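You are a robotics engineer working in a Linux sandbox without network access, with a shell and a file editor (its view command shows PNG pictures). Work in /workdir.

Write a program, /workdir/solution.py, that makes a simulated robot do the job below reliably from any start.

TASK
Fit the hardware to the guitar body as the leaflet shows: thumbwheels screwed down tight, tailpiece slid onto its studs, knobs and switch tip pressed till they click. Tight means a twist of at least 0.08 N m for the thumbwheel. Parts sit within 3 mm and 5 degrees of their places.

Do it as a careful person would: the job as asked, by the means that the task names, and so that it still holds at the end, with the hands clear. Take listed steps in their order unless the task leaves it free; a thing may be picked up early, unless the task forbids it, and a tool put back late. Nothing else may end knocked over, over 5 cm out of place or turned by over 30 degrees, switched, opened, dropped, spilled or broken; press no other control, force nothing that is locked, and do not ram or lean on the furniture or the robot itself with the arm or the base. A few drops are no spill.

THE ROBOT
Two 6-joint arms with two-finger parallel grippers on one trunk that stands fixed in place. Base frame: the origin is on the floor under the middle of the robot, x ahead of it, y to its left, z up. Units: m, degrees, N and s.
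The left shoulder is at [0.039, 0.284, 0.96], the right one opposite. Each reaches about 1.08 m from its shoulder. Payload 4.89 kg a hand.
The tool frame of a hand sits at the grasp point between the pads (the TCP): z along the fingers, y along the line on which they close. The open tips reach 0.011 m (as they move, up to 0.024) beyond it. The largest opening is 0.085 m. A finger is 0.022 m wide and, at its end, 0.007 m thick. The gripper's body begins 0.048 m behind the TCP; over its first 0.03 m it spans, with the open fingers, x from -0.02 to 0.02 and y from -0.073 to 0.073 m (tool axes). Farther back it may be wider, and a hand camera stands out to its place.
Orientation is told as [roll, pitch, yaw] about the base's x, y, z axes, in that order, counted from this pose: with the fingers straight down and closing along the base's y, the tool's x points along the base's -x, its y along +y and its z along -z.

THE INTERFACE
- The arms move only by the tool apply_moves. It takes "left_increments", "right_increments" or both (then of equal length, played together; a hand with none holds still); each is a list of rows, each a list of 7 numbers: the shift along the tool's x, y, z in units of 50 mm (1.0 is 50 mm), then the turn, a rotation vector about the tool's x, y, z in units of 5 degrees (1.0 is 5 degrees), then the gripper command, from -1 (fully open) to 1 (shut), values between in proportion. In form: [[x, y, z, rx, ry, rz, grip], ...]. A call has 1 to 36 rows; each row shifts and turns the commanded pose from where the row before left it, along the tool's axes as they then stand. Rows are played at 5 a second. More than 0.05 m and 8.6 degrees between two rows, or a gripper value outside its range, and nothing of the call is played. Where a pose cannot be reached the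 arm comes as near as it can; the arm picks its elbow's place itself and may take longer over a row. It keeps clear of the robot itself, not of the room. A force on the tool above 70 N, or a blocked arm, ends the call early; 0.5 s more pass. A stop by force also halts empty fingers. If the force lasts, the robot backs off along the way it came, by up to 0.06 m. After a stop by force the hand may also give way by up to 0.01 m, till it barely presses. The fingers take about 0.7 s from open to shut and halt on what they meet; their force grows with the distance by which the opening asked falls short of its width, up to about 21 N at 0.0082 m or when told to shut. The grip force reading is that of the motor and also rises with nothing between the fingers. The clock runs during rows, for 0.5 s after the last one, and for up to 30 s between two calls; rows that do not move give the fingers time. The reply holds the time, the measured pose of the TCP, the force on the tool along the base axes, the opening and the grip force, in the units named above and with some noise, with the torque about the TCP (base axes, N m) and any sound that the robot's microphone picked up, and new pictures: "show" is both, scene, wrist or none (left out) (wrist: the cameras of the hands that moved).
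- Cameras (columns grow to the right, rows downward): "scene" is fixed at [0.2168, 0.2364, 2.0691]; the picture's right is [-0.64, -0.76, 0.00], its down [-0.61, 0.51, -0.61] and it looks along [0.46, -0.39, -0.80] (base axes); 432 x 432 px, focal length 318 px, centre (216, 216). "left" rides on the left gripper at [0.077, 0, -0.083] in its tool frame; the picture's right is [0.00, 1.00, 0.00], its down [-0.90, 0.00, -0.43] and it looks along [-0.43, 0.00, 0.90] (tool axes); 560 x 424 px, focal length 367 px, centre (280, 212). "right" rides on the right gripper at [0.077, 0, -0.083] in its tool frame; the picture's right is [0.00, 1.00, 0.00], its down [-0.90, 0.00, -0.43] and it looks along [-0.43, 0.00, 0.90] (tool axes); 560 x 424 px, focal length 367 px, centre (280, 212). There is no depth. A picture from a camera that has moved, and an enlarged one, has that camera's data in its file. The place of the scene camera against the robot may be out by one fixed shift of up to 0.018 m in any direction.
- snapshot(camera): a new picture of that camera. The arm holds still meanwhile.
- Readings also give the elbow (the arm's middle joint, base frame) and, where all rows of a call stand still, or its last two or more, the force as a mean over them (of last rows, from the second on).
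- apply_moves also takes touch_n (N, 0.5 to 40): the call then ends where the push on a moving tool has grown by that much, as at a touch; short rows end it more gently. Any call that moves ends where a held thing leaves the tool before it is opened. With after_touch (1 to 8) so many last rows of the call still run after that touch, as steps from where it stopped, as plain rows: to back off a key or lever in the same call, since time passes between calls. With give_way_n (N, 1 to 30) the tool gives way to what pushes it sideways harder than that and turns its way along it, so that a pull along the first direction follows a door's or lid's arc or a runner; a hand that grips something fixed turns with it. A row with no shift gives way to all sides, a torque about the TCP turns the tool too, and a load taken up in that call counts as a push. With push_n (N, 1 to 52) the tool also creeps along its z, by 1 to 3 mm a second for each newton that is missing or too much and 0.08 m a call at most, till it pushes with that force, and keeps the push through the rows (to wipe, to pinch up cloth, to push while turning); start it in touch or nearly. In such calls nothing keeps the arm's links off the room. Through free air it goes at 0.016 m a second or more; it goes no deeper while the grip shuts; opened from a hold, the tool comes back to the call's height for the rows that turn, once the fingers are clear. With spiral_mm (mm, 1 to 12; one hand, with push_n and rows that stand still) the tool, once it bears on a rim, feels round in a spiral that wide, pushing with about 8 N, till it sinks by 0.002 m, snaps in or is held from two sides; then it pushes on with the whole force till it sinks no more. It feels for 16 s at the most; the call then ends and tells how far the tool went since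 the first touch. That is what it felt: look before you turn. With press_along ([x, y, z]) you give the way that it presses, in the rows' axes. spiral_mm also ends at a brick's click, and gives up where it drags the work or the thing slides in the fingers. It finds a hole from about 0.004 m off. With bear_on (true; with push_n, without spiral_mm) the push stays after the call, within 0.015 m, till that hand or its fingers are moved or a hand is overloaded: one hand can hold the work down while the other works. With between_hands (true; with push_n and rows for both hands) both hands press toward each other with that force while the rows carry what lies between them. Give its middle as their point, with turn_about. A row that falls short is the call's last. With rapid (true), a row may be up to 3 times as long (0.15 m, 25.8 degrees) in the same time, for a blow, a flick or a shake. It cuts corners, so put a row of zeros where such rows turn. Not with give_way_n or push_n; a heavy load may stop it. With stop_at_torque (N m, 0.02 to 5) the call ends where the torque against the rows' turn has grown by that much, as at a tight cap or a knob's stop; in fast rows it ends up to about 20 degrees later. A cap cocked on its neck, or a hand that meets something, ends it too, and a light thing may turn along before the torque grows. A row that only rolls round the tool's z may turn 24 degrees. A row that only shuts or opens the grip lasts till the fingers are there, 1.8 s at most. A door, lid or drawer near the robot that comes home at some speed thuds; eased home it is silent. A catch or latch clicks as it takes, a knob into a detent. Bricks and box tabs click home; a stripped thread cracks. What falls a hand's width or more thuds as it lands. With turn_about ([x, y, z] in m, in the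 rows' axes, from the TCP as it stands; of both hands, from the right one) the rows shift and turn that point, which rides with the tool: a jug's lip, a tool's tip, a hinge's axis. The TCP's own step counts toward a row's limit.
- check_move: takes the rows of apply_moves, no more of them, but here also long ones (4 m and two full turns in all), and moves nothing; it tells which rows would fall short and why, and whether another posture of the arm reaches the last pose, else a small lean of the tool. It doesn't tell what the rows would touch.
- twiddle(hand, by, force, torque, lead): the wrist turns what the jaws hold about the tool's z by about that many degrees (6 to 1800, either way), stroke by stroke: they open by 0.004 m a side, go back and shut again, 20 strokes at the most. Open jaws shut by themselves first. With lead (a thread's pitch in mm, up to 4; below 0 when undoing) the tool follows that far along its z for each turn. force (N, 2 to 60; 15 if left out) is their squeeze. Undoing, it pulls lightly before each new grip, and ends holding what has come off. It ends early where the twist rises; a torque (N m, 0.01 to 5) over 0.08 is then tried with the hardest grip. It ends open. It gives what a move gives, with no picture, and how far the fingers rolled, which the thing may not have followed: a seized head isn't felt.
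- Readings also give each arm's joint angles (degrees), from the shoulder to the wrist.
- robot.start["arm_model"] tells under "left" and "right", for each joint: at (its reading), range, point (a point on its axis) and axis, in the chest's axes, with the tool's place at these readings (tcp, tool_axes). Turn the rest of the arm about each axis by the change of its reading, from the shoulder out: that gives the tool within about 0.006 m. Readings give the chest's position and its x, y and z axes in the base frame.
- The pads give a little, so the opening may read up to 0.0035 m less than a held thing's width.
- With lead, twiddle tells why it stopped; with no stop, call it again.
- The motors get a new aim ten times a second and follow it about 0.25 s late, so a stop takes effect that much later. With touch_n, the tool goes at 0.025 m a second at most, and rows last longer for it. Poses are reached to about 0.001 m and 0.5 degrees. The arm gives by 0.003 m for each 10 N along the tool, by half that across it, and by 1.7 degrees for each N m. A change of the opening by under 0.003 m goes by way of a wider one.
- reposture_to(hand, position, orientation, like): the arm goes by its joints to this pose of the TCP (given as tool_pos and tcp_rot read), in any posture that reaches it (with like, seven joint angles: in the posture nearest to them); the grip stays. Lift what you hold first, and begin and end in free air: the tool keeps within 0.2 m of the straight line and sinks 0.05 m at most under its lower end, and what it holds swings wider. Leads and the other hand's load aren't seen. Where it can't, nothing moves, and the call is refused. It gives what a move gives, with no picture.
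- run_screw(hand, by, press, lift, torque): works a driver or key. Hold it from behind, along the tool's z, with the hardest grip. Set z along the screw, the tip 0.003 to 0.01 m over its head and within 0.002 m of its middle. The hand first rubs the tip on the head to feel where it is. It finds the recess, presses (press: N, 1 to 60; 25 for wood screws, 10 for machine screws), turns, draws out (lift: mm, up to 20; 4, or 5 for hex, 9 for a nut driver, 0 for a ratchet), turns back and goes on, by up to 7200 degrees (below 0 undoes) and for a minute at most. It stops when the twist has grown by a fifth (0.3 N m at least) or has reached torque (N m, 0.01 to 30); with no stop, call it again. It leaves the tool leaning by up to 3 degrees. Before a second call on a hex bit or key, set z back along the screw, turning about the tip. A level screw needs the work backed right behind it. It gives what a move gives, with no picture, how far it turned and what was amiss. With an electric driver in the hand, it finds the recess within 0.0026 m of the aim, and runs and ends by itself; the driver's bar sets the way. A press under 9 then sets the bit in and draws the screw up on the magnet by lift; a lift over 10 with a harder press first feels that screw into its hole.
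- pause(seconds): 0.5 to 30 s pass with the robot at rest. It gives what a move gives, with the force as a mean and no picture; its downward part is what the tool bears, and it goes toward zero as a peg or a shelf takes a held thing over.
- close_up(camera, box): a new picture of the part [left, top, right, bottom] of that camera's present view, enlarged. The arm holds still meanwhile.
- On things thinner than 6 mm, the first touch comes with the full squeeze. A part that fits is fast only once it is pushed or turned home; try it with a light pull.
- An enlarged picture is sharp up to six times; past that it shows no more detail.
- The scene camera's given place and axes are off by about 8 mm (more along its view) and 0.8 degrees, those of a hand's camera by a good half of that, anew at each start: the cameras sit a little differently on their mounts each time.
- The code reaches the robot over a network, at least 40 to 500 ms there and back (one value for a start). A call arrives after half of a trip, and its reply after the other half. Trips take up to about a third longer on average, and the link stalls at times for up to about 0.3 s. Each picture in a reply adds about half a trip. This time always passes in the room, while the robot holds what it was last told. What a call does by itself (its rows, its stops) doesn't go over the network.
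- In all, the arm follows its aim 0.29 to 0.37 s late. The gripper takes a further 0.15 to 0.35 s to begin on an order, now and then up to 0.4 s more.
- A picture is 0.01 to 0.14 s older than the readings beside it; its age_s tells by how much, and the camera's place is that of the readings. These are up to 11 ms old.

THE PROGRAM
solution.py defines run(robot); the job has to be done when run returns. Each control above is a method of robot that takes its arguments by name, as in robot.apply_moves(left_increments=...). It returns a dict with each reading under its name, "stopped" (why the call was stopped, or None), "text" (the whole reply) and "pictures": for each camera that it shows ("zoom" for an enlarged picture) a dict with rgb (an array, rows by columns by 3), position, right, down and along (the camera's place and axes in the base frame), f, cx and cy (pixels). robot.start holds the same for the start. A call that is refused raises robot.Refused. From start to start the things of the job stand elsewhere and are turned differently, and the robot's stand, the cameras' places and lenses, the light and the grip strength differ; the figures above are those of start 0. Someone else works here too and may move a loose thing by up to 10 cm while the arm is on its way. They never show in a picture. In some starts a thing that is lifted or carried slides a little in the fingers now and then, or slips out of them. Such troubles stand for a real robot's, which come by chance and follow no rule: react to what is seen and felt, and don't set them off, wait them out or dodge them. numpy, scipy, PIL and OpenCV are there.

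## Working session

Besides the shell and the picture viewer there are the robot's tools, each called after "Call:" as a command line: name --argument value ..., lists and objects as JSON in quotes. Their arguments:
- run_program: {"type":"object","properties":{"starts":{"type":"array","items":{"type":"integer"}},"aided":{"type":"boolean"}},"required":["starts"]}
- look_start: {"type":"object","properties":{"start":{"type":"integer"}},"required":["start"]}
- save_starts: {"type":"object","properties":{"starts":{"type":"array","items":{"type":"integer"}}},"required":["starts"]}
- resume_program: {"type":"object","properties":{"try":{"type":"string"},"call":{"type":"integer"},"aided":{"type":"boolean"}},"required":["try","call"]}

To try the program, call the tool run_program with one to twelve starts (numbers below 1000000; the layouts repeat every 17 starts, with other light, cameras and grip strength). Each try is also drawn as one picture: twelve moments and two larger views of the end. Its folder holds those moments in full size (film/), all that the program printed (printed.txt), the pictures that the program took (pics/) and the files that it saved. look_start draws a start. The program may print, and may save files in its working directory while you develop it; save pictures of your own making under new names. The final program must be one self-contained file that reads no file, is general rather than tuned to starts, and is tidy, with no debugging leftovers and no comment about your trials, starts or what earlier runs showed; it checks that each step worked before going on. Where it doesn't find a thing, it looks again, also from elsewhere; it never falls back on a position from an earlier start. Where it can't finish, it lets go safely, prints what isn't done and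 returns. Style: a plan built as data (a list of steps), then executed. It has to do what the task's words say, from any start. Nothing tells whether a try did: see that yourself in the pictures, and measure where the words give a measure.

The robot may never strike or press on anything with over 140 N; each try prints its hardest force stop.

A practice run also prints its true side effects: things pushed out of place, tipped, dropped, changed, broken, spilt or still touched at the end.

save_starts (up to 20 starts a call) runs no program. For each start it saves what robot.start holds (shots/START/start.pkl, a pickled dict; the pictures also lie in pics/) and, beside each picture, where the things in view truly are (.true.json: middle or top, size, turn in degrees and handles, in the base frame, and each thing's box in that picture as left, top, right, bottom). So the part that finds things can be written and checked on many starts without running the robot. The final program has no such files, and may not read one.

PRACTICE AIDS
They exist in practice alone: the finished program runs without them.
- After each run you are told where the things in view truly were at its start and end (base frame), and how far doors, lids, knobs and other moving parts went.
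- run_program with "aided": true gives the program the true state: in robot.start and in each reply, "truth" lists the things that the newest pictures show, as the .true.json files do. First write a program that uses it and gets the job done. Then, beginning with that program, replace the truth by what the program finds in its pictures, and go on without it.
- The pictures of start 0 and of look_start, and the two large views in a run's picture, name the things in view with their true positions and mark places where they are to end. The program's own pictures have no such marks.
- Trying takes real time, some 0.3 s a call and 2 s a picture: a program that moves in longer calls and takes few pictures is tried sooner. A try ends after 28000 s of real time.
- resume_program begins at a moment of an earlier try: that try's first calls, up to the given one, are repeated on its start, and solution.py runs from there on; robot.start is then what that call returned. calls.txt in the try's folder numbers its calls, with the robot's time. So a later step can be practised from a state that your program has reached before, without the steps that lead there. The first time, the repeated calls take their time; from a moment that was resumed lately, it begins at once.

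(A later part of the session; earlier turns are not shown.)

```bash
cd /workdir && cat src/h_handling.py
```

```text
# ---------------------------------------------------------------- handling

HOVER = 0.035
ON_BOARD = np.array([shift(0, 0, height) for height in (0, HOVER)])


@dataclass
class Load:
    """A held part, its pose in the tool's frame, and a pose in which it can always be put back."""
    part: Part
    grasp: Grasp
    place: np.ndarray
    refuge: np.ndarray

    def is_in(self, arm):
        return arm.opening > self.grasp.width - 4 * MM


def way_in(tool):
    """The poses, first to last, by which the open fingers come down on either side of a part."""
    upward = unit(Z - tool[2, 1] * tool[:3, 1])
    return np.array([shift(upward * height) @ tool for height in (HOVER, 0.014, 0)])


def holds(bench, part, relief, suits):
    """The arms, and the grasps that suit, which can take a part where it lies, best first."""
    arms = bench.nearest_arms(part.pose[:3, 3])
    for grasp in filter(suits, grasps(part.kind, tuple(upper_face(part.kind, part.pose)))):
        way = way_in(part.pose @ grasp.entry)
        for arm in arms:
            if relief.admits(arm, way, grasp.opening, grasp.width).all():
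                yield arm, grasp


def deliverable(relief, arm, grasp, goals, stations):
    """The first few goals to which the arm can bring a part so held, by the stations (shifts from the goal)."""
    goals = goals[arm.reaches(goals @ grasp.tool, 4)]
    for station in stations:
        goals = goals[relief.admits(arm, station @ goals @ grasp.tool, grasp.width + 0.007, grasp.width, 4)]
    return goals


def resting(kind, face):
    """The pose of a part that lies on the plane z = 0 with that face up."""
    pose = turn(Y if face[2] else np.cross(face, Z), angle(face, Z))
    return shift(-apply(pose, kind.shape.corners)[:, 2].min() * Z) @ pose


def free_spots(bench, kind, relief):
    """Poses on the board where a part can be set down with room all round, the handiest first."""
    spots = lattice(range(-420, 321, 20), range(-185, 121, 15), [BOARD_Z]) * MM
    spots = spots[np.argsort(norm(spots - (0.0, -0.18, 0), axis=1))]
    spots = np.array([bench.guitar @ shift(spot) for spot in spots])[:, None] @ [turn(Z, yaw) for yaw in range(0, 360, 30)]
    room = lattice(np.linspace(-1, 1, 7), np.linspace(-1, 1, 13), [0]) * (0.034, kind.radius + 0.018, 0)
    under = np.array([np.abs(relief.tight[relief.cells(apply(group, room))] - group[0, 2, 3]).max(1) for group in spots])
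    level = under < 2 * MM
    chosen = []
    for group, good in zip(spots, level):
        if good.any() and all(norm(group[0, :3, 3] - earlier[0, :3, 3]) > 0.05 for earlier in chosen):
            chosen.append(group[good])
    if not chosen:
        raise Trouble(f"there is no room to set the {kind.name} down")
    return np.vstack(chosen[:10])


def sight_load(arm, kind, place):
    """A held part's pose in the tool's frame as the hand's camera makes it out, and how well that agrees."""
    view = arm.photograph(apply(arm.pose, place[:3, 3]), 2 * kind.radius + 0.03)
    slips = [shift(x * X + z * Z) @ turn_about(place[:3, 3], Y, pitch)
             for x, z, pitch in product((0, -5 * MM, 5 * MM), (0, 5 * MM), (0, -12, 12))]
    poses = [fit([view], kind.shape, arm.pose @ slip @ place, (2, 1, 0.5, 0.3), SLIDE, arm.pose[:3, :3]) for slip in slips]
    weights = np.array([evidence([view], kind.shape, pose) for pose in poses])
    pose = poses[weights.argmax() if weights.max() > 1.25 * weights[0] else 0]
    return inv(arm.pose) @ pose, agreement([view], kind.shape, pose)


def grip(arm, part, grasp, refuge):
    """Shut the fingers on a part and make sure that it is between them."""
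    arm.open_to(0)
    arm.rest(1)
    if abs(arm.opening - grasp.width) > (2.5 + abs(grasp.cant) / 8) * MM:
        arm.open_to(grasp.opening)
        raise Trouble(f"the fingers missed the {part.kind.name}")
    place = inv(grasp.tool) if grasp.cant else inv(arm.pose) @ part.pose
    place[1, 3] = 0
    arm.load = Load(part, grasp, place, refuge)


def check_load(arm):
    """Make sure that the part is still held, and allow for any slide in the fingers."""
    load = arm.load
    if not load.is_in(arm):
        raise Trouble(f"the {load.part.kind.name} slipped out")
    sighted, match = sight_load(arm, load.part.kind, load.place)
    if match < 0.25:
        raise Trouble(f"the {load.part.kind.name} is not held as it was")
    distance, turned = difference(load.part.kind, sighted, load.place)
    across = norm(np.cross(sighted[:3, 3] - load.place[:3, 3], unit(load.place[:3, 3] - CAMERA)))
    if across > 1.3 * MM or distance > 4.5 * MM or turned > 4.5:
        load.place = sighted


def pick_up(bench, arm, part, grasp):
    """Take a part, after a last look at whether it is still there."""
    kind, (hover, near, tool) = part.kind, way_in(part.pose @ grasp.entry)
    bench.travel(arm, hover, grasp.opening)
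    part.seen = False
    views, others = [arm.photograph(part.pose[:3, 3], 2 * kind.radius + 0.03)], bench.around(part.pose[:3, 3], part)
    pose = fit(views, kind.shape, part.pose, free=FLAT, others=others)
    if agreement(views, kind.shape, pose, others) < 0.27 or np.any(np.greater(difference(kind, pose, part.pose), (2.5 * MM, 5))):
        raise Trouble(f"the {kind.name} has moved")
    arm.line(near)
    arm.line(tool, touch_n=4)
    if norm(arm.pose[:3, 3] - tool[:3, 3]) > 2.5 * MM:
        arm.line(hover)
        raise Trouble(f"the fingers met something at the {kind.name}")
    grip(arm, part, grasp, part.pose)
    part.fast = False
    arm.move(0.025 * Z, 0.013)


def carry(bench, arm, goal, alone=True):
    """Bring the held part to a pose."""
    bench.travel(arm, goal @ inv(arm.load.place), alone=alone)
    check_load(arm)
    tool = goal @ inv(arm.load.place)
    if not arm.reaches(tool, -6):
        raise Trouble(f"the {arm.load.part.kind.name} has turned in the fingers")
    arm.line(tool)


def short_of(arm, goal):
    """How far the held part still is from a goal, as a vector."""
    return goal[:3, 3] - (arm.pose @ arm.load.place)[:3, 3]


def descend(arm, goal, force):
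    """Lower the held part toward a goal until it touches.  Returns how far above the goal it is."""
    arm.line(shift(-4 * MM * Z) @ goal @ inv(arm.load.place), touch_n=force)
    return -short_of(arm, goal)[2]


def open_hand(arm):
    """Leave the held part where it is."""
    load, arm.load = arm.load, None
    load.part.pose, load.part.seen = arm.pose @ load.place, False
    arm.open_to(load.grasp.width + 0.007)


def release(arm):
    open_hand(arm)
    arm.move(HOVER * Z, 0.02)


def set_down(bench, arm, goal):
    part = arm.load.part
    carry(bench, arm, shift(0.025 * Z) @ goal)
    if descend(arm, goal, 3) > 5 * MM:
        raise Trouble(f"something is in the way of the {part.kind.name}")
    release(arm)
    part.staged = True


def next_faces(kind, face, grasp):
    """The faces, a quarter turn or less from the upper one, that bring a part nearer to upright."""
    if face[2] > -0.5:
        return [Z]
    across = np.cross(Z, grasp.tool[:3, 1]).round(9) if kind.round else X
    return [across, -across]


def restage_plans(bench, part, faces):
    """Ways for one hand to set a part down on a free spot, with one of faces(grasp) up."""
    relief = bench.relief(part)
    spots = free_spots(bench, part.kind, relief)

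    def within_lean(grasp):
        return [face for face in faces(grasp) if face @ grasp.tool[:3, 2] < -0.35]

    for arm, grasp in holds(bench, part, relief, within_lean):
        for face in within_lean(grasp):
            for goal in deliverable(relief, arm, grasp, spots @ resting(part.kind, face), ON_BOARD)[:1]:
                yield arm, grasp, goal


def hand_cloud(grasp):
    """Points on a hand as it comes to a part or leaves it, in the part's frame."""
    opening, width = round(grasp.opening / MM), round(grasp.width / MM)
    points = np.vstack([finger_points(opening, width), hand_points(opening)])
    return np.vstack([apply(grasp.tool, points - back * Z) for back in (0, 0.02, 0.04)])


def hand_over_plans(bench, part):
    """Ways to give a long part a quarter turn by passing it, held near its two ends, from hand to hand."""
    kind, relief = part.kind, bench.relief(part)
    face, spots = upper_face(kind, part.pose), free_spots(bench, kind, relief)

    middle = bench.guitar[:3, 3] * (1, 0, 1) + (-0.13, 0, 0.06)

    def near_an_end(grasp):
        return abs(grasp.tip[1]) > 0.016 and not grasp.cant

    def at_ease(arm, meeting, grasp):
        return relief.admits(arm, meeting @ grasp.tool, grasp.opening, grasp.width, 12)[0]

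    @lru_cache(None)
    def takings(giver, new):
        given, taken = unit([0, giver.sign, 1]), unit([0, -giver.sign, 1])
        meeting = frame(np.c_[given, taken, np.cross(given, taken)] @ [face, new, np.cross(face, new)], middle)
        taker, goals, found = bench.other(giver), spots @ resting(kind, np.array(new)), []
        for grasp in filter(near_an_end, grasps(kind, new)):
            if len(found) < 40 and grasp.opening > grasp.width + 0.01 and at_ease(taker, meeting, grasp):
                found += [(grasp, goal) for goal in deliverable(relief, taker, grasp, goals, ON_BOARD)[:1]]
        return meeting, found

    for giver, first in holds(bench, part, relief, near_an_end):
        for new in next_faces(kind, face, first):
            meeting, found = takings(giver, tuple(new))
            if at_ease(giver, meeting, first):
                hand = cKDTree(hand_cloud(first))
                for second, goal in found:
                    if first.tip[1] * second.tip[1] < 0 and hand.query(hand_cloud(second))[0].min() > 0.014:
                        yield giver, first, meeting, second, goal


def hand_over(bench, part, giver, first, meeting, second, goal):
    taker = bench.other(giver)
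    pick_up(bench, giver, part, first)
    carry(bench, giver, meeting)
    part.pose = giver.pose @ giver.load.place
    tool = part.pose @ second.tool
    bench.travel(taker, tool @ shift(-0.08 * Z), second.opening, alone=False)
    taker.line(tool @ shift(-0.02 * Z))
    taker.line(tool, touch_n=4)
    try:
        if norm(taker.pose[:3, 3] - tool[:3, 3]) > 3 * MM:
            raise Trouble(f"the {taker.side} hand did not get to the {part.kind.name}")
        grip(taker, part, second, goal)
    except Trouble:
        taker.line(tool @ shift(-0.08 * Z))
        raise
    open_hand(giver)
    giver.line(giver.pose @ shift(-0.08 * Z), 0.02)
    set_down(bench, taker, goal)


def rearrange(bench, part):
    """Bring a part to a free spot on the board, if possible turned toward upright."""
    face = upper_face(part.kind, part.pose)
    if not part.kind.round and face[2] < 0.5 and not face[1]:
        for plan in hand_over_plans(bench, part):
            return hand_over(bench, part, *plan)
    for faces in (lambda grasp: next_faces(part.kind, face, grasp), lambda grasp: [face]):
        for arm, grasp, goal in restage_plans(bench, part, faces):
            pick_up(bench, arm, part, grasp)
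            return set_down(bench, arm, goal)
    part.seen = False
    raise Trouble(f"the {part.kind.name} cannot be gripped")


def fingertip_to(bench, part, point, way):
    """Bring a shut fingertip to just before a point of a part, ready to push it along a way."""
    relief, yaws = bench.relief(part), ANY_YAW if way[2] else np.degrees(np.arctan2(way[1], way[0])) + np.array([90, 270])
    for lean, arm in product((0, 12, -12, 24, -24, 36, -36, 45, -45), bench.nearest_arms(point)):
        corner = np.array([6 * MM * np.sign(lean), 0, tip_depth(0) - 5 * MM])
        centre = point - way * (0.013 if way[2] else 0.018)
        tools = np.array([shift(centre) @ turn(Z, yaw) @ turn(Y, 180 - lean) @ shift(-corner) for yaw in yaws])
        for station in (HOVER * Z, 0 * Z, 0.012 * way):
            tools = tools[relief.admits(arm, shift(station) @ tools, 0, 0, 4)]
        if len(tools):
            tool = tools[arm.effort(tools).argmin()]
            bench.travel(arm, shift(HOVER * Z) @ tool, 0)
            if arm.line(tool, touch_n=4):
                raise Trouble(f"the fingertip met something at the {part.kind.name}")
            return arm
    raise Trouble(f"the {part.kind.name} is out of a fingertip's reach")


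def put_back(bench, arm):
    """Set the held part down on a free spot, or where it came from.  The fingers open only once it is down."""
    load, kind, relief = arm.load, arm.load.part.kind, bench.relief()
    held = Grasp(inv(load.place), arm.opening, arm.opening)
    spots = free_spots(bench, kind, relief) @ resting(kind, upper_face(kind, load.refuge))
    for goal in (*deliverable(relief, arm, held, spots, ON_BOARD)[:1], load.refuge):
        with suppress(Trouble):
            bench.travel(arm, shift(HOVER * Z) @ goal @ held.tool)
            if descend(arm, shift(-4 * MM * Z) @ goal, 3) < 0.014:
                return release(arm)
        if not load.is_in(arm):
            return let_go(bench)
    raise Trouble(f"the {kind.name} could not be set down")


def let_go(bench):
    """Free the hands.  A part that has slipped out is forgotten, so that it will be searched for."""
    for arm in bench.arms:
        if arm.load and arm.load.is_in(arm):
            put_back(bench, arm)
        elif arm.load:
            bench.parts.remove(arm.load.part)
            arm.load = None
```

Call:
run_program --starts '[34,35,36,38,39,41,43,45,46,48,49,50]'

```text
start 34: the program ran to its end; ended at 89 s after 34 calls; force stops 0; side effects: none; picture: runs/015_start34/film.png
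truly, at the start (base frame, m): cream pickup middle [0.721, 0.448, 0.767], turned 128.0 degrees; black pickup middle [0.694, 0.312, 0.753], turned -168.0 degrees; silver pickup middle [0.857, 0.344, 0.767], turned -112.0 degrees; saddle bridge middle [0.985, -0.287, 0.764], turned -136.0 degrees; tailpiece middle [0.702, -0.309, 0.747], turned -4.0 degrees; thumbwheel middle [0.755, -0.205, 0.765], turned -90.0 degrees; thumbwheel middle [0.755, -0.275, 0.765], turned -90.0 degrees; dome knob middle [0.821, -0.186, 0.763], turned 157.0 degrees; switch tip middle [0.733, -0.169, 0.763], turned -152.0 degrees
truly, at the end (base frame, m): cream pickup middle [0.721, 0.448, 0.767], turned 128.0 degrees; black pickup middle [0.694, 0.312, 0.753], turned -168.0 degrees; silver pickup middle [0.857, 0.344, 0.767], turned -112.0 degrees; saddle bridge middle [0.985, -0.287, 0.764], turned -136.0 degrees; tailpiece middle [0.702, -0.309, 0.747], turned -4.0 degrees; thumbwheel middle [0.755, -0.205, 0.765], turned -90.0 degrees; thumbwheel middle [0.755, -0.275, 0.765], turned -90.0 degrees; dome knob middle [0.791, -0.369, 0.749], turned -171.0 degrees; dome knob middle [0.821, -0.186, 0.763], turned 157.0 degrees; switch tip middle [0.733, -0.169, 0.763], turned -152.0 degrees
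near thumbwheel: there is nowhere to look from
near thumbwheel: there is nowhere to look from
near thumbwheel: there is nowhere to look from
near thumbwheel: there is nowhere to look from
near thumbwheel: there is nowhere to look from
near thumbwheel: there is nowhere to look from
near thumbwheel: there is nowhere to look from
near thumbwheel: there is nowhere to look from
near thumbwheel: there is nowhere to look from
near thumbwheel: there is nowhere to look from
near thumbwheel: there is nowhere to look from
near thumbwheel: there is nowhere to look from
Not done: near thumbwheel, far thumbwheel, bridge, tailpiece, silver pickup, black pickup, cream pickup, switch tip, first knob, second knob
real 90 cpu 8 sim 88.9 pics 15

start 35: the program ran to its end; ended at 88 s after 35 calls; force stops 0; side effects: none; picture: runs/015_start35/film.png
truly, at the start (base frame, m): cream pickup middle [0.731, 0.399, 0.753], turned -135.0 degrees; black pickup middle [0.641, 0.22, 0.753], turned -177.0 degrees; silver pickup middle [0.773, 0.258, 0.767], turned -28.0 degrees; saddle bridge middle [0.917, -0.387, 0.761], turned 112.0 degrees; tailpiece middle [0.862, -0.461, 0.749], turned -80.0 degrees; thumbwheel middle [0.705, -0.305, 0.765], turned -90.0 degrees; thumbwheel middle [0.705, -0.375, 0.765], turned -90.0 degrees; dome knob middle [0.926, -0.299, 0.763], turned 20.0 degrees; dome knob middle [0.765, -0.331, 0.763], turned 18.0 degrees; switch tip middle [0.685, -0.133, 0.763], turned -76.0 degrees; guitar body middle [0.885, -0.035, 0.786], turned -90.0 degrees; blue kit board middle [0.855, -0.04, 0.753], turned -90.0 degrees
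truly, at the end (base frame, m): cream pickup middle [0.731, 0.399, 0.753], turned -135.0 degrees; black pickup middle [0.641, 0.22, 0.753], turned -177.0 degrees; silver pickup middle [0.773, 0.258, 0.767], turned -28.0 degrees; saddle bridge middle [0.917, -0.387, 0.761], turned 112.0 degrees; tailpiece middle [0.862, -0.461, 0.749], turned -80.0 degrees; thumbwheel middle [0.705, -0.375, 0.765], turned -90.0 degrees; dome knob middle [0.765, -0.331, 0.763], turned 18.0 degrees
near thumbwheel: there is nowhere to look from
near thumbwheel: there is nowhere to look from
near thumbwheel: there is nowhere to look from
near thumbwheel: there is nowhere to look from
near thumbwheel: there is nowhere to look from
near thumbwheel: there is nowhere to look from
near thumbwheel: there is nowhere to look from
near thumbwheel: there is nowhere to look from
near thumbwheel: there is nowhere to look from
near thumbwheel: there is nowhere to look from
near thumbwheel: there is nowhere to look from
near thumbwheel: there is nowhere to look from
Not done: near thumbwheel, far thumbwheel, bridge, tailpiece, silver pickup, black pickup, cream pickup, switch tip, first knob, second knob
real 109 cpu 8 sim 88.3 pics 15

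start 36: the program ran to its end; ended at 96 s after 34 calls; force stops 0; side effects: none; picture: runs/015_start36/film.png
truly, at the start (base frame, m): cream pickup middle [0.802, 0.366, 0.767], turned -78.0 degrees; black pickup middle [0.69, 0.452, 0.767], turned -4.0 degrees; silver pickup middle [0.653, 0.284, 0.762], turned 161.0 degrees; saddle bridge middle [0.786, -0.27, 0.761], turned 180.0 degrees; tailpiece middle [0.98, -0.25, 0.761], turned 7.0 degrees; thumbwheel middle [0.705, -0.205, 0.765], turned -90.0 degrees; thumbwheel middle [0.705, -0.275, 0.765], turned -90.0 degrees; dome knob middle [0.653, -0.344, 0.749], turned -93.0 degrees; dome knob middle [0.676, -0.08, 0.763], turned -148.0 degrees; switch tip middle [0.687, 0.093, 0.763], turned -120.0 degrees
truly, at the end (base frame, m): cream pickup middle [0.802, 0.366, 0.767], turned -78.0 degrees; black pickup middle [0.69, 0.452, 0.767], turned -4.0 degrees; silver pickup middle [0.653, 0.284, 0.762], turned 161.0 degrees; saddle bridge middle [0.786, -0.27, 0.761], turned 180.0 degrees; tailpiece middle [0.98, -0.25, 0.761], turned 7.0 degrees; thumbwheel middle [0.705, -0.205, 0.765], turned -90.0 degrees; dome knob middle [0.653, -0.344, 0.749], turned -93.0 degrees
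near thumbwheel: there is nowhere to look from
near thumbwheel: there is nowhere to look from
near thumbwheel: there is nowhere to look from
near thumbwheel: there is nowhere to look from
near thumbwheel: there is nowhere to look from
near thumbwheel: there is nowhere to look from
near thumbwheel: there is nowhere to look from
near thumbwheel: there is nowhere to look from
near thumbwheel: there is nowhere to look from
near thumbwheel: there is nowhere to look from
near thumbwheel: there is nowhere to look from
near thumbwheel: there is nowhere to look from
Not done: near thumbwheel, far thumbwheel, bridge, tailpiece, silver pickup, black pickup, cream pickup, switch tip, first knob, second knob
real 115 cpu 8 sim 95.9 pics 15

start 38: the program ran to its end; ended at 84 s after 34 calls; force stops 0; side effects: none; picture: runs/015_start38/film.png
truly, at the start (base frame, m): cream pickup middle [0.807, 0.26, 0.767], turned 87.0 degrees; black pickup middle [0.782, 0.374, 0.753], turned 92.0 degrees; silver pickup middle [0.685, 0.216, 0.767], turned -153.0 degrees; saddle bridge middle [0.809, -0.323, 0.761], turned 52.0 degrees; tailpiece middle [0.651, -0.31, 0.749], turned -20.0 degrees; thumbwheel middle [0.705, -0.305, 0.765], turned -90.0 degrees; thumbwheel middle [0.705, -0.375, 0.765], turned -90.0 degrees; dome knob middle [0.676, -0.21, 0.763], turned 6.0 degrees; dome knob middle [0.959, -0.395, 0.763], turned -105.0 degrees; switch tip middle [0.652, -0.404, 0.749], turned 131.0 degrees; guitar body middle [0.885, -0.035, 0.786], turned -90.0 degrees
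truly, at the end (base frame, m): cream pickup middle [0.807, 0.26, 0.767], turned 87.0 degrees; black pickup middle [0.782, 0.374, 0.753], turned 92.0 degrees; silver pickup middle [0.685, 0.216, 0.767], turned -153.0 degrees; saddle bridge middle [0.809, -0.323, 0.761], turned 52.0 degrees; tailpiece middle [0.651, -0.31, 0.749], turned -20.0 degrees; thumbwheel middle [0.705, -0.375, 0.765], turned -90.0 degrees; dome knob middle [0.676, -0.21, 0.763], turned 6.0 degrees; switch tip middle [0.652, -0.404, 0.749], turned 131.0 degrees
near thumbwheel: there is nowhere to look from
near thumbwheel: there is nowhere to look from
near thumbwheel: there is nowhere to look from
near thumbwheel: there is nowhere to look from
near thumbwheel: there is nowhere to look from
near thumbwheel: there is nowhere to look from
near thumbwheel: there is nowhere to look from
near thumbwheel: there is nowhere to look from
near thumbwheel: there is nowhere to look from
near thumbwheel: there is nowhere to look from
near thumbwheel: there is nowhere to look from
near thumbwheel: there is nowhere to look from
Not done: near thumbwheel, far thumbwheel, bridge, tailpiece, silver pickup, black pickup, cream pickup, switch tip, first knob, second knob
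real 84 cpu 8 sim 83.8 pics 15

start 39: the program ran to its end; ended at 89 s after 34 calls; force stops 0; side effects: none; picture: runs/015_start39/film.png
truly, at the start (base frame, m): cream pickup middle [0.654, 0.527, 0.762], turned -36.0 degrees; black pickup middle [0.812, 0.382, 0.767], turned -101.0 degrees; silver pickup middle [0.755, 0.495, 0.767], turned 18.0 degrees; saddle bridge middle [0.85, -0.153, 0.761], turned -92.0 degrees; tailpiece middle [0.597, -0.27, 0.749], turned -173.0 degrees; thumbwheel middle [0.655, -0.155, 0.765], turned -90.0 degrees; thumbwheel middle [0.655, -0.225, 0.765], turned -90.0 degrees; dome knob middle [0.715, -0.298, 0.749], turned 75.0 degrees; dome knob middle [0.677, -0.271, 0.763], turned 100.0 degrees; switch tip middle [0.584, 0.025, 0.749], turned -127.0 degrees; blue kit board middle [0.805, 0.11, 0.753], turned -90.0 degrees; guitar body middle [0.835, 0.115, 0.786], turned -90.0 degrees
truly, at the end (base frame, m): cream pickup middle [0.654, 0.527, 0.762], turned -36.0 degrees; black pickup middle [0.812, 0.382, 0.767], turned -101.0 degrees; silver pickup middle [0.755, 0.495, 0.767], turned 18.0 degrees; saddle bridge middle [0.85, -0.153, 0.761], turned -92.0 degrees; tailpiece middle [0.597, -0.27, 0.749], turned -173.0 degrees; thumbwheel middle [0.655, -0.225, 0.765], turned -90.0 degrees; dome knob middle [0.677, -0.271, 0.763], turned 100.0 degrees
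near thumbwheel: there is nowhere to look from
near thumbwheel: there is nowhere to look from
near thumbwheel: there is nowhere to look from
near thumbwheel: there is nowhere to look from
near thumbwheel: there is nowhere to look from
near thumbwheel: there is nowhere to look from
near thumbwheel: there is nowhere to look from
near thumbwheel: there is nowhere to look from
near thumbwheel: there is nowhere to look from
near thumbwheel: there is nowhere to look from
near thumbwheel: there is nowhere to look from
near thumbwheel: there is nowhere to look from
Not done: near thumbwheel, far thumbwheel, bridge, tailpiece, silver pickup, black pickup, cream pickup, switch tip, first knob, second knob
real 110 cpu 8 sim 88.4 pics 15

start 41: the program ran to its end; ended at 94 s after 34 calls; force stops 0; side effects: none; picture: runs/015_start41/film.png
truly, at the start (base frame, m): cream pickup middle [0.598, 0.466, 0.753], turned 167.0 degrees; black pickup middle [0.721, 0.391, 0.767], turned -96.0 degrees; silver pickup middle [0.683, 0.523, 0.753], turned -113.0 degrees; saddle bridge middle [0.898, -0.27, 0.761], turned 122.0 degrees; tailpiece middle [0.787, -0.319, 0.761], turned 10.0 degrees; thumbwheel middle [0.655, -0.205, 0.765], turned -90.0 degrees; thumbwheel middle [0.655, -0.275, 0.765], turned -90.0 degrees; dome knob middle [0.639, 0.096, 0.763], turned -162.0 degrees; dome knob middle [0.641, -0.359, 0.749], turned 18.0 degrees; switch tip middle [0.609, -0.273, 0.746], turned -88.0 degrees; guitar body middle [0.835, 0.065, 0.786], turned -90.0 degrees; blue kit board middle [0.805, 0.06, 0.753], turned -90.0 degrees
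truly, at the end (base frame, m): cream pickup middle [0.598, 0.466, 0.753], turned 167.0 degrees; black pickup middle [0.721, 0.391, 0.767], turned -96.0 degrees; silver pickup middle [0.683, 0.523, 0.753], turned -113.0 degrees; saddle bridge middle [0.898, -0.27, 0.761], turned 122.0 degrees; tailpiece middle [0.787, -0.319, 0.761], turned 10.0 degrees; thumbwheel middle [0.655, -0.205, 0.765], turned -90.0 degrees; thumbwheel middle [0.655, -0.275, 0.765], turned -90.0 degrees; dome knob middle [0.639, 0.096, 0.763], turned -162.0 degrees; dome knob middle [0.641, -0.359, 0.749], turned 18.0 degrees; switch tip middle [0.609, -0.273, 0.746], turned -88.0 degrees
near thumbwheel: there is nowhere to look from
near thumbwheel: there is nowhere to look from
near thumbwheel: there is nowhere to look from
near thumbwheel: there is nowhere to look from
near thumbwheel: there is nowhere to look from
near thumbwheel: there is nowhere to look from
near thumbwheel: there is nowhere to look from
near thumbwheel: there is nowhere to look from
near thumbwheel: there is nowhere to look from
near thumbwheel: there is nowhere to look from
near thumbwheel: there is nowhere to look from
near thumbwheel: there is nowhere to look from
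Not done: near thumbwheel, far thumbwheel, bridge, tailpiece, silver pickup, black pickup, cream pickup, switch tip, first knob, second knob
real 100 cpu 8 sim 94.3 pics 15

start 43: the program ran to its end; ended at 88 s after 34 calls; force stops 0; side effects: none; picture: runs/015_start43/film.png
truly, at the start (base frame, m): cream pickup middle [0.775, 0.286, 0.767], turned -176.0 degrees; black pickup middle [0.699, 0.41, 0.753], turned 3.0 degrees; silver pickup middle [0.624, 0.106, 0.767], turned 19.0 degrees; saddle bridge middle [0.894, -0.394, 0.761], turned -9.0 degrees; tailpiece middle [0.617, -0.135, 0.761], turned 59.0 degrees; thumbwheel middle [0.655, -0.305, 0.765], turned -90.0 degrees; thumbwheel middle [0.655, -0.375, 0.765], turned -90.0 degrees; dome knob middle [0.674, -0.456, 0.75], turned -176.0 degrees; dome knob middle [0.874, -0.315, 0.763], turned 67.0 degrees; switch tip middle [0.592, -0.295, 0.749], turned -50.0 degrees; guitar body middle [0.835, -0.035, 0.786], turned -90.0 degrees; blue kit board middle [0.805, -0.04, 0.753], turned -90.0 degrees; yellow t-shirt middle [0.95, 0.494, 0.775], its own corners (two of the hem, then the upper outer ends) [[0.945, 0.413, 0.742], [0.927, 0.489, 0.741], [1.048, 0.51, 0.741], [0.877, 0.433, 0.743]], the middle of its top edge [1.002, 0.586, 0.742], 17% lying open
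truly, at the end (base frame, m): cream pickup middle [0.775, 0.286, 0.767], turned -176.0 degrees; black pickup middle [0.699, 0.41, 0.753], turned 3.0 degrees; silver pickup middle [0.624, 0.106, 0.767], turned 19.0 degrees; saddle bridge middle [0.894, -0.394, 0.761], turned -9.0 degrees; tailpiece middle [0.617, -0.135, 0.761], turned 59.0 degrees; thumbwheel middle [0.655, -0.305, 0.765], turned -90.0 degrees; thumbwheel middle [0.655, -0.375, 0.765], turned -90.0 degrees; dome knob middle [0.674, -0.456, 0.75], turned -176.0 degrees; dome knob middle [0.874, -0.315, 0.763], turned 67.0 degrees; switch tip middle [0.592, -0.295, 0.749], turned -50.0 degrees
near thumbwheel: there is nowhere to look from
near thumbwheel: there is nowhere to look from
near thumbwheel: there is nowhere to look from
near thumbwheel: there is nowhere to look from
near thumbwheel: there is nowhere to look from
near thumbwheel: there is nowhere to look from
near thumbwheel: there is nowhere to look from
near thumbwheel: there is nowhere to look from
near thumbwheel: there is nowhere to look from
near thumbwheel: there is nowhere to look from
near thumbwheel: there is nowhere to look from
near thumbwheel: there is nowhere to look from
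Not done: near thumbwheel, far thumbwheel, bridge, tailpiece, silver pickup, black pickup, cream pickup, switch tip, first knob, second knob
real 111 cpu 8 sim 87.8 pics 15

start 45: the program ran to its end; ended at 79 s after 34 calls; force stops 0; side effects: none; picture: runs/015_start45/film.png
truly, at the start (base frame, m): cream pickup middle [0.644, 0.197, 0.753], turned -7.0 degrees; black pickup middle [0.711, 0.404, 0.753], turned -7.0 degrees; silver pickup middle [0.754, 0.244, 0.767], turned 51.0 degrees; saddle bridge middle [0.908, -0.312, 0.764], turned 179.0 degrees; tailpiece middle [0.847, -0.44, 0.76], turned -151.0 degrees; thumbwheel middle [0.705, -0.305, 0.765], turned -90.0 degrees; thumbwheel middle [0.705, -0.375, 0.765], turned -90.0 degrees; dome knob middle [0.651, -0.01, 0.749], turned 64.0 degrees; dome knob middle [0.678, -0.198, 0.763], turned -54.0 degrees; switch tip middle [0.648, -0.398, 0.749], turned 83.0 degrees
truly, at the end (base frame, m): cream pickup middle [0.644, 0.197, 0.753], turned -7.0 degrees; black pickup middle [0.711, 0.404, 0.753], turned -7.0 degrees; silver pickup middle [0.754, 0.244, 0.767], turned 51.0 degrees; saddle bridge middle [0.908, -0.312, 0.764], turned 179.0 degrees; tailpiece middle [0.847, -0.44, 0.76], turned -151.0 degrees; thumbwheel middle [0.705, -0.305, 0.765], turned -90.0 degrees; thumbwheel middle [0.705, -0.375, 0.765], turned -90.0 degrees; dome knob middle [0.651, -0.01, 0.749], turned 64.0 degrees; dome knob middle [0.678, -0.198, 0.763], turned -54.0 degrees; switch tip middle [0.648, -0.398, 0.749], turned 83.0 degrees
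near thumbwheel: there is nowhere to look from
near thumbwheel: there is nowhere to look from
near thumbwheel: there is nowhere to look from
near thumbwheel: there is nowhere to look from
near thumbwheel: there is nowhere to look from
near thumbwheel: there is nowhere to look from
near thumbwheel: there is nowhere to look from
near thumbwheel: there is nowhere to look from
near thumbwheel: there is nowhere to look from
near thumbwheel: there is nowhere to look from
near thumbwheel: there is nowhere to look from
near thumbwheel: there is nowhere to look from
Not done: near thumbwheel, far thumbwheel, bridge, tailpiece, silver pickup, black pickup, cream pickup, switch tip, first knob, second knob
real 106 cpu 8 sim 78.8 pics 15

start 46: the program ran to its end; ended at 87 s after 34 calls; force stops 0; side effects: none; picture: runs/015_start46/film.png
truly, at the start (base frame, m): cream pickup middle [0.769, 0.362, 0.767], turned 75.0 degrees; black pickup middle [0.692, 0.46, 0.766], turned 10.0 degrees; silver pickup middle [0.58, 0.356, 0.755], turned -7.0 degrees; saddle bridge middle [0.792, -0.29, 0.761], turned -95.0 degrees; tailpiece middle [0.708, -0.364, 0.747], turned -108.0 degrees; thumbwheel middle [0.655, -0.205, 0.765], turned -90.0 degrees; thumbwheel middle [0.655, -0.275, 0.765], turned -90.0 degrees; dome knob middle [0.907, -0.192, 0.763], turned 125.0 degrees; dome knob middle [0.598, -0.156, 0.749], turned 143.0 degrees; switch tip middle [0.599, -0.076, 0.749], turned -134.0 degrees; guitar body middle [0.835, 0.065, 0.786], turned -90.0 degrees; blue kit board middle [0.805, 0.06, 0.753], turned -90.0 degrees
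truly, at the end (base frame, m): cream pickup middle [0.769, 0.362, 0.767], turned 75.0 degrees; black pickup middle [0.692, 0.46, 0.766], turned 10.0 degrees; silver pickup middle [0.58, 0.356, 0.755], turned -7.0 degrees; saddle bridge middle [0.792, -0.29, 0.761], turned -95.0 degrees; tailpiece middle [0.708, -0.364, 0.747], turned -108.0 degrees; thumbwheel middle [0.655, -0.205, 0.765], turned -90.0 degrees; thumbwheel middle [0.655, -0.275, 0.765], turned -90.0 degrees
near thumbwheel: there is nowhere to look from
near thumbwheel: there is nowhere to look from
near thumbwheel: there is nowhere to look from
near thumbwheel: there is nowhere to look from
near thumbwheel: there is nowhere to look from
near thumbwheel: there is nowhere to look from
near thumbwheel: there is nowhere to look from
near thumbwheel: there is nowhere to look from
near thumbwheel: there is nowhere to look from
near thumbwheel: there is nowhere to look from
near thumbwheel: there is nowhere to look from
near thumbwheel: there is nowhere to look from
Not done: near thumbwheel, far thumbwheel, bridge, tailpiece, silver pickup, black pickup, cream pickup, switch tip, first knob, second knob
real 105 cpu 7 sim 86.7 pics 15

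start 48: the program ran to its end; ended at 81 s after 34 calls; force stops 0; side effects: none; picture: runs/015_start48/film.png
truly, at the start (base frame, m): cream pickup middle [0.779, 0.293, 0.767], turned 69.0 degrees; black pickup middle [0.808, 0.402, 0.767], turned -31.0 degrees; silver pickup middle [0.665, 0.226, 0.766], turned -111.0 degrees; saddle bridge middle [0.892, -0.331, 0.765], turned -108.0 degrees; tailpiece middle [0.733, -0.41, 0.749], turned 105.0 degrees; thumbwheel middle [0.705, -0.255, 0.765], turned -90.0 degrees; thumbwheel middle [0.705, -0.325, 0.765], turned -90.0 degrees; dome knob middle [0.691, 0.017, 0.763], turned -99.0 degrees; dome knob middle [0.648, -0.286, 0.749], turned -166.0 degrees; switch tip middle [0.873, -0.219, 0.763], turned 120.0 degrees; blue kit board middle [0.855, 0.01, 0.753], turned -90.0 degrees; guitar body middle [0.885, 0.015, 0.786], turned -90.0 degrees
truly, at the end (base frame, m): cream pickup middle [0.779, 0.293, 0.767], turned 69.0 degrees; silver pickup middle [0.665, 0.226, 0.766], turned -111.0 degrees; saddle bridge middle [0.892, -0.331, 0.765], turned -108.0 degrees; tailpiece middle [0.733, -0.41, 0.749], turned 105.0 degrees; thumbwheel middle [0.705, -0.255, 0.765], turned -90.0 degrees; dome knob middle [0.691, 0.017, 0.763], turned -99.0 degrees; dome knob middle [0.648, -0.286, 0.749], turned -166.0 degrees
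near thumbwheel: there is nowhere to look from
near thumbwheel: there is nowhere to look from
near thumbwheel: there is nowhere to look from
near thumbwheel: there is nowhere to look from
near thumbwheel: there is nowhere to look from
near thumbwheel: there is nowhere to look from
near thumbwheel: there is nowhere to look from
near thumbwheel: there is nowhere to look from
near thumbwheel: there is nowhere to look from
near thumbwheel: there is nowhere to look from
near thumbwheel: there is nowhere to look from
near thumbwheel: there is nowhere to look from
Not done: near thumbwheel, far thumbwheel, bridge, tailpiece, silver pickup, black pickup, cream pickup, switch tip, first knob, second knob
real 104 cpu 7 sim 80.8 pics 15

start 49: the program ran to its end; ended at 96 s after 34 calls; force stops 0; side effects: none; picture: runs/015_start49/film.png
truly, at the start (base frame, m): cream pickup middle [0.832, 0.277, 0.767], turned 58.0 degrees; black pickup middle [0.673, 0.315, 0.764], turned -164.0 degrees; silver pickup middle [0.654, 0.088, 0.762], turned 154.0 degrees; saddle bridge middle [0.939, -0.399, 0.764], turned 93.0 degrees; tailpiece middle [0.803, -0.474, 0.761], turned -76.0 degrees; thumbwheel middle [0.705, -0.355, 0.765], turned -90.0 degrees; thumbwheel middle [0.705, -0.425, 0.765], turned -90.0 degrees; dome knob middle [0.691, -0.122, 0.763], turned -112.0 degrees; dome knob middle [0.819, -0.412, 0.763], turned -74.0 degrees; switch tip middle [0.656, -0.506, 0.749], turned -19.0 degrees; guitar body middle [0.885, -0.085, 0.786], turned -90.0 degrees; blue kit board middle [0.855, -0.09, 0.753], turned -90.0 degrees
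truly, at the end (base frame, m): cream pickup middle [0.832, 0.277, 0.767], turned 58.0 degrees; black pickup middle [0.673, 0.315, 0.764], turned -164.0 degrees; silver pickup middle [0.654, 0.088, 0.762], turned 154.0 degrees; saddle bridge middle [0.939, -0.399, 0.764], turned 93.0 degrees; tailpiece middle [0.803, -0.474, 0.761], turned -76.0 degrees; thumbwheel middle [0.705, -0.355, 0.765], turned -90.0 degrees; thumbwheel middle [0.705, -0.425, 0.765], turned -90.0 degrees; dome knob middle [0.819, -0.412, 0.763], turned -74.0 degrees; switch tip middle [0.656, -0.506, 0.749], turned -19.0 degrees
near thumbwheel: there is nowhere to look from
near thumbwheel: there is nowhere to look from
near thumbwheel: there is nowhere to look from
near thumbwheel: there is nowhere to look from
near thumbwheel: there is nowhere to look from
near thumbwheel: there is nowhere to look from
near thumbwheel: there is nowhere to look from
near thumbwheel: there is nowhere to look from
near thumbwheel: there is nowhere to look from
near thumbwheel: there is nowhere to look from
near thumbwheel: there is nowhere to look from
near thumbwheel: there is nowhere to look from
Not done: near thumbwheel, far thumbwheel, bridge, tailpiece, silver pickup, black pickup, cream pickup, switch tip, first knob, second knob
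real 115 cpu 8 sim 95.4 pics 15

start 50: the program ran to its end; ended at 94 s after 34 calls; force stops 0; side effects: none; picture: runs/015_start50/film.png
truly, at the start (base frame, m): cream pickup middle [0.73, 0.363, 0.767], turned -90.0 degrees; black pickup middle [0.8, 0.482, 0.753], turned 80.0 degrees; silver pickup middle [0.637, 0.232, 0.755], turned 5.0 degrees; saddle bridge middle [0.967, -0.274, 0.761], turned 90.0 degrees; tailpiece middle [0.884, -0.344, 0.758], turned -55.0 degrees; thumbwheel middle [0.705, -0.205, 0.765], turned -90.0 degrees; thumbwheel middle [0.705, -0.275, 0.765], turned -90.0 degrees; dome knob middle [0.706, 0.089, 0.763], turned -106.0 degrees; dome knob middle [0.634, -0.073, 0.749], turned -176.0 degrees; switch tip middle [0.92, -0.202, 0.763], turned 140.0 degrees; guitar body middle [0.885, 0.065, 0.786], turned -90.0 degrees; blue kit board middle [0.855, 0.06, 0.753], turned -90.0 degrees
truly, at the end (base frame, m): cream pickup middle [0.73, 0.363, 0.767], turned -90.0 degrees; black pickup middle [0.8, 0.482, 0.753], turned 80.0 degrees; silver pickup middle [0.637, 0.232, 0.755], turned 5.0 degrees; saddle bridge middle [0.967, -0.274, 0.761], turned 90.0 degrees; tailpiece middle [0.884, -0.344, 0.758], turned -55.0 degrees; thumbwheel middle [0.705, -0.205, 0.765], turned -90.0 degrees; thumbwheel middle [0.705, -0.275, 0.765], turned -90.0 degrees; dome knob middle [0.706, 0.089, 0.763], turned -106.0 degrees; switch tip middle [0.92, -0.202, 0.763], turned 140.0 degrees
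near thumbwheel: there is nowhere to look from
near thumbwheel: there is nowhere to look from
near thumbwheel: there is nowhere to look from
near thumbwheel: there is nowhere to look from
near thumbwheel: there is nowhere to look from
near thumbwheel: there is nowhere to look from
near thumbwheel: there is nowhere to look from
near thumbwheel: there is nowhere to look from
near thumbwheel: there is nowhere to look from
near thumbwheel: there is nowhere to look from
near thumbwheel: there is nowhere to look from
near thumbwheel: there is nowhere to look from
Not done: near thumbwheel, far thumbwheel, bridge, tailpiece, silver pickup, black pickup, cream pickup, switch tip, first knob, second knob
real 97 cpu 8 sim 94.1 pics 15
```

```bash
cd /workdir && cat src/g_bench.py && tail -20 runs/015_start34/spy.txt | cut -c1-220
```

```text
# ------------------------------------------------------------------- bench

NOMINAL_HEIGHT = 0.8
LONG, SMALL = (PICKUP, BRIDGE, TAILPIECE), (WHEEL, KNOB, TIP)
OVERVIEWS = ([(-160, 20), (-320, 20), (-480, 20), (-440, -170), (-260, -170), (-80, -170)],
             [(-20, -170), (150, -170), (320, -170), (360, 20), (200, 20), (20, 20)])


@dataclass(eq=False)
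class Part:
    """A part of the kit.  seen: looked at since it was last touched; fast: clicked or tightened."""
    kind: Kind
    pose: np.ndarray
    colours: np.ndarray
    seen: bool = True
    staged: bool = False
    fast: bool = False
    fitted: bool = False


class Bench:
    """What is known of the things on the table, and the travelling and looking that keep it known."""

    def __init__(self, robot, kit):
        self.robot, self.kit, self.arms = robot, kit, [Arm(robot, "left"), Arm(robot, "right")]
        self.guitar, self.parts, self.surveys = None, [], 0

    def lying(self, without=None):
        held = [arm.load.part for arm in self.arms if arm.load]
        return [part for part in self.parts if part is not without and part not in held]

    def relief(self, without=None):
        fixed = [(shape, self.guitar) for shape in (FITTINGS, BODY, BOARD, LEAFLET)]
        return Relief(self.guitar, fixed + [(part.kind.shape, part.pose) for part in self.lying(without)])

    def around(self, point, without=None):
        """The things that may hide some of a part at this point."""
        fixed = (BODY, FITTINGS) if point[2] > self.guitar[2, 3] - 0.01 else (BODY, BOARD)
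        near = [part for part in self.lying(without) if norm(part.pose[:3, 3] - point) < 0.13]
        return [(shape, self.guitar) for shape in fixed] + [(part.kind.shape, part.pose) for part in near]

    def nearest_arms(self, point):
        return sorted(self.arms, key=lambda arm: norm(arm.base - point))

    def other(self, arm):
        return self.arms[arm is self.arms[0]]

    # Travel.

    def travel(self, arm, goal, opening=None, alone=True):
        """Go to a pose, over all that is on the table; the other arm makes room first if it is to be alone."""
        if alone:
            self.park(self.other(arm))
        opening = arm.asked if opening is None else opening
        path = np.array([arm.pose, *arm.swing(arm.pose, goal)])
        if self.guitar is not None:
            gaps = sorted(round(gap / MM) for gap in (arm.opening, max(opening, arm.opening)))
            points = [finger_points(*gaps[::-1]), hand_points(gaps[1])]
            if arm.load:
                points.append(apply(arm.load.place, arm.load.part.kind.shape.points))
            relief = self.relief()
            lift = np.maximum(0.015 - relief.gap(apply(path, np.vstack(points)), relief.wide), 0)
            lift[1:-1] = np.max([lift[:-2], lift[1:-1], lift[2:]], 0)
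            path[:, 2, 3] += lift
        rise = [path[0]] if path[0, 2, 3] > arm.pose[2, 3] else []
        poses = [*rise, *path[1:], goal] + [goal] * bool(path[-1, 2, 3] > goal[2, 3])
        stopped = arm.play(poses, [arm.asked] * len(rise) + [opening] * (len(poses) - len(rise)))
        if stopped or norm(arm.pose[:3, 3] - goal[:3, 3]) > 0.02:
            raise Trouble(f"the {arm.side} hand did not get there ({stopped})")

    def park(self, arm):
        if norm(arm.pose[:3, 3] - arm.home[:3, 3]) > 0.03:
            self.travel(arm, arm.home, alone=False)

    # Looking.

    def viewpoints(self, arm, target, distance):
        """The tool poses from which the arm's camera sees a point from that far."""
        relief, out = self.relief(), unit((target - arm.base) * [1, 1, 0])
        turns = np.array([turn(np.cross(out, Z), lean) @ turn(out, sideways) @ turn(Z, yaw)
                          for lean, sideways, yaw in product((-15, 0, 15, 30, 45), (0, -28, 28), ANY_YAW)])
        tools = shift(target) @ turns @ DOWN @ shift(-CAMERA - distance * SIGHT)
        tools = tools[relief.admits(arm, tools, WIDE, WIDE, 5)]
        tools = tools[relief.gap(apply(tools, finger_points(85, 85)), relief.wide) > 0.016]
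        eyes, point = apply(inv(self.guitar) @ tools, CAMERA), apply(inv(self.guitar), target)
        return tools[~BODY.hides(eyes, point + 3 * MM * Z, grow=-2 * MM)] if len(tools) else tools

    def look(self, target, size=0.0, earlier=(), tilt=33, distance=0.2, arms=None):
        """A view of a point, slanting by about the tilt, from another side than the earlier views."""
        for arm in arms or self.nearest_arms(target):
            tools = self.viewpoints(arm, target, distance)
            if len(tools):
                sights = tools[:, :3, :3] @ SIGHT
                cost = np.abs(angle(sights, -Z) - tilt) / 10 + arm.effort(tools)
                cost += sum(np.maximum(45 - angle(sights, target - view.eye), 0) / 6 for view in earlier)
                self.travel(arm, tools[cost.argmin()], WIDE)
                return arm.photograph(target if size else None, size)
        raise Trouble("there is nowhere to look from")

    def locate_guitar(self):
        """Find the guitar: roughly from the scene camera, then from the hands, whose cameras it calibrates."""
        for arm in self.arms:
            self.park(arm)
        views = [View(self.robot.snapshot(camera="scene")["pictures"]["scene"], Camera())]
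        self.guitar = find_guitar(views, NOMINAL_HEIGHT)[0]
        for attempt in range(4):
            views = []
            for arm in self.arms:
                arm.camera = Camera()
                aside = arm.sign * (0.05 + 0.05 * attempt) * Y
                views.append(self.look(self.guitar[:3, 3] + aside, distance=0.42, arms=[arm]))
            pose, score = find_guitar(views, NOMINAL_HEIGHT)
            self.guitar = fit(views, BODY, pose, (12, 10, 8, 6, 4), FLAT)
            if score > 0.45 and self.calibrate(apply(self.guitar, (0.015 * attempt - 0.06) * X)):
                return
        raise Trouble("the guitar was not found")

    def varied_views(self, arm, target):
        """Views with the hand turned about every axis, so that the camera's offsets can be told from the target's."""
        tools, views = self.viewpoints(arm, target, 0.2), []
        tools = tools[angle(tools[:, :3, :3] @ SIGHT, -Z) < 56]
        while len(tools) and len(views) < 6:
            mean = (tools[:, :3, :3] + sum(view.tool[:3, :3] for view in views)) / (len(views) + 1)
            sameness = (np.linalg.svd(mean, compute_uv=False) ** 6).sum(1)
            self.travel(arm, tools[(sameness + 0.02 * arm.effort(tools)).argmin()], WIDE)
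            views.append(arm.photograph())
        return views

    def calibrate(self, target):
        """Fit the guitar's pose and the cameras' mounts together.  Returns whether both hands see it in one place."""
        views, poses = [], []
        for arm in self.arms[::-1]:
            own = self.varied_views(arm, target)
            pose = fit(own, FITTINGS, self.guitar, (5, 4, 3), FLAT)
            pose = fit(own, FITTINGS, pose, (3, 3, 2, 2, 1, 1, 0.5, 0.3, 0.3), LEVEL, calibrate=True)
            if agreement(own, FITTINGS, pose) < 0.3:
                return False
            self.guitar, arm.camera.calibrated, views, poses = pose, True, views + own, poses + [pose]
        self.guitar = fit(views, FITTINGS, self.guitar, (1, 0.5, 0.3, 0.3), LEVEL, calibrate=True)
        return norm(poses[0][:3, 3] - poses[1][:3, 3]) < 4 * MM

    def missing(self, kinds):
        return any(sum(part.kind is kind for part in self.parts) < self.kit.count(kind) for kind in kinds)

    def overviews(self, aside):
        """Views from above of all the table round the guitar.  The board in them tells each camera's tint."""
        views, board = [], apply(self.guitar, lattice(range(-430, 330, 5), (-200, -185, -170), [BOARD_Z]) * MM)
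        for arm, targets in zip(self.arms, OVERVIEWS):
            own = [self.look(apply(self.guitar, np.add([x, y, BOARD_Z], aside) * MM), tilt=10, distance=0.32, arms=[arm])
                   for x, y in targets]
            shades = [view.sample(view.log, view.project(board)[None])[0][view.shows(board)] for view in own]
            arm.camera.tint, views = np.median(np.vstack(shades), 0), views + own
        return views

    def survey(self):
        """Look over the table, each time from other places; forget the parts that are gone and make out the new ones."""
        views = self.overviews([(0, 0, 0), (70, -40, 0), (-70, 40, 0)][self.surveys % 3])
        self.surveys += 1
        found = sites(views, self.guitar, Relief(self.guitar, [(BODY, self.guitar), (BOARD, self.guitar)]))
        self.parts = [part for part in self.parts
                      if part.fitted or any(covers(part, site) for site in found[part.kind.round])]
        for kinds, places in zip((LONG, SMALL), found):
            while places and self.missing(kinds):
                site = places.pop(0)
                if not any(covers(part, site) for part in self.parts):
                    part = self.make_out(site, kinds)
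                    if part and self.missing([part.kind]) and not any(covers(known, part.pose) for known in self.parts):
                        self.parts.append(part)

    def make_out(self, site, kinds, old=None):
        """The part that lies at a site, from as many close views as it takes to be sure; None if there is none."""
        relief, others, views = self.relief(old), self.around(site[:3, 3], old), []
        size = 2 * max(kind.radius for kind in kinds) + 0.035
        for count in (3, 5, 7):
            while len(views) < count:
                views.append(self.look(site[:3, 3], size, views))
            found = [(kind, *best_pose(views, kind, rough_poses(views, kind, site, relief), others)) for kind in kinds]
            kind, pose, weight, margin = max(found, key=lambda candidate: candidate[2])
            if weight < 0.5 * kind.enough or weight > 1.5 * kind.enough and margin > 0.15:
                break
            site = shift(pose[:3, 3] - site[:3, 3]) @ site
        if weight < kind.enough or relief.gap(apply(pose, kind.shape.points), relief.inner) < -5 * MM:
            return None
        pose = settled(views, kind, pose, relief, others)
        return Part(kind, pose, colours(views, kind, pose))

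    def review(self, part):
        """Look again at a part that has been touched or has moved; forget it if it is gone."""
        kind, centre = part.kind, part.pose[:3, 3]
        others, views = self.around(centre, part), []
        for _ in range(3):
            views.append(self.look(centre, 2 * kind.radius + 0.025, views))
        pose, weight, margin = best_pose(views, kind, [part.pose], others)
        if weight > kind.enough and difference(kind, pose, part.pose)[1] < 20:
            part.pose, part.seen = settled(views, kind, pose, self.relief(part), others), True
            return
        found = self.make_out(shift(centre) @ turn(Z, np.degrees(np.arctan2(-pose[0, 1], pose[1, 1]))), [kind], part)
        if not found:
            self.parts.remove(part)
            raise Trouble(f"the {kind.name} is not where it was")
        part.pose, part.seen = found.pose, True


def covers(part, site):
    """Whether a site lies on a known part, as seen from above."""
    return norm((apply(part.pose, part.kind.shape.points) - site[:3, 3])[:, :2], axis=1).min() < 0.011 + 0.006 * (not part.kind.round)
    >> TROUBLE there is nowhere to look from
    >> ===== near thumbwheel
    >> state 6 call 33
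    >> TROUBLE there is nowhere to look from
    >> ===== near thumbwheel
    >> state 7 call 33
    >> TROUBLE there is nowhere to look from
    >> ===== near thumbwheel
    >> state 8 call 33
    >> TROUBLE there is nowhere to look from
    >> ===== near thumbwheel
    >> state 9 call 33
    >> TROUBLE there is nowhere to look from
    >> ===== near thumbwheel
    >> state 10 call 33
    >> TROUBLE there is nowhere to look from
    >> ===== near thumbwheel
    >> state 11 call 33
    >> TROUBLE there is nowhere to look from
#34 88.9 travel<park<run l n16 [ 481.8  501.3 1032.3] [0.0, 0.1, 0.0] F[0.6, -0.3, -0.1] T[0.02, 0.0, 0.02] w85.2  | 
```

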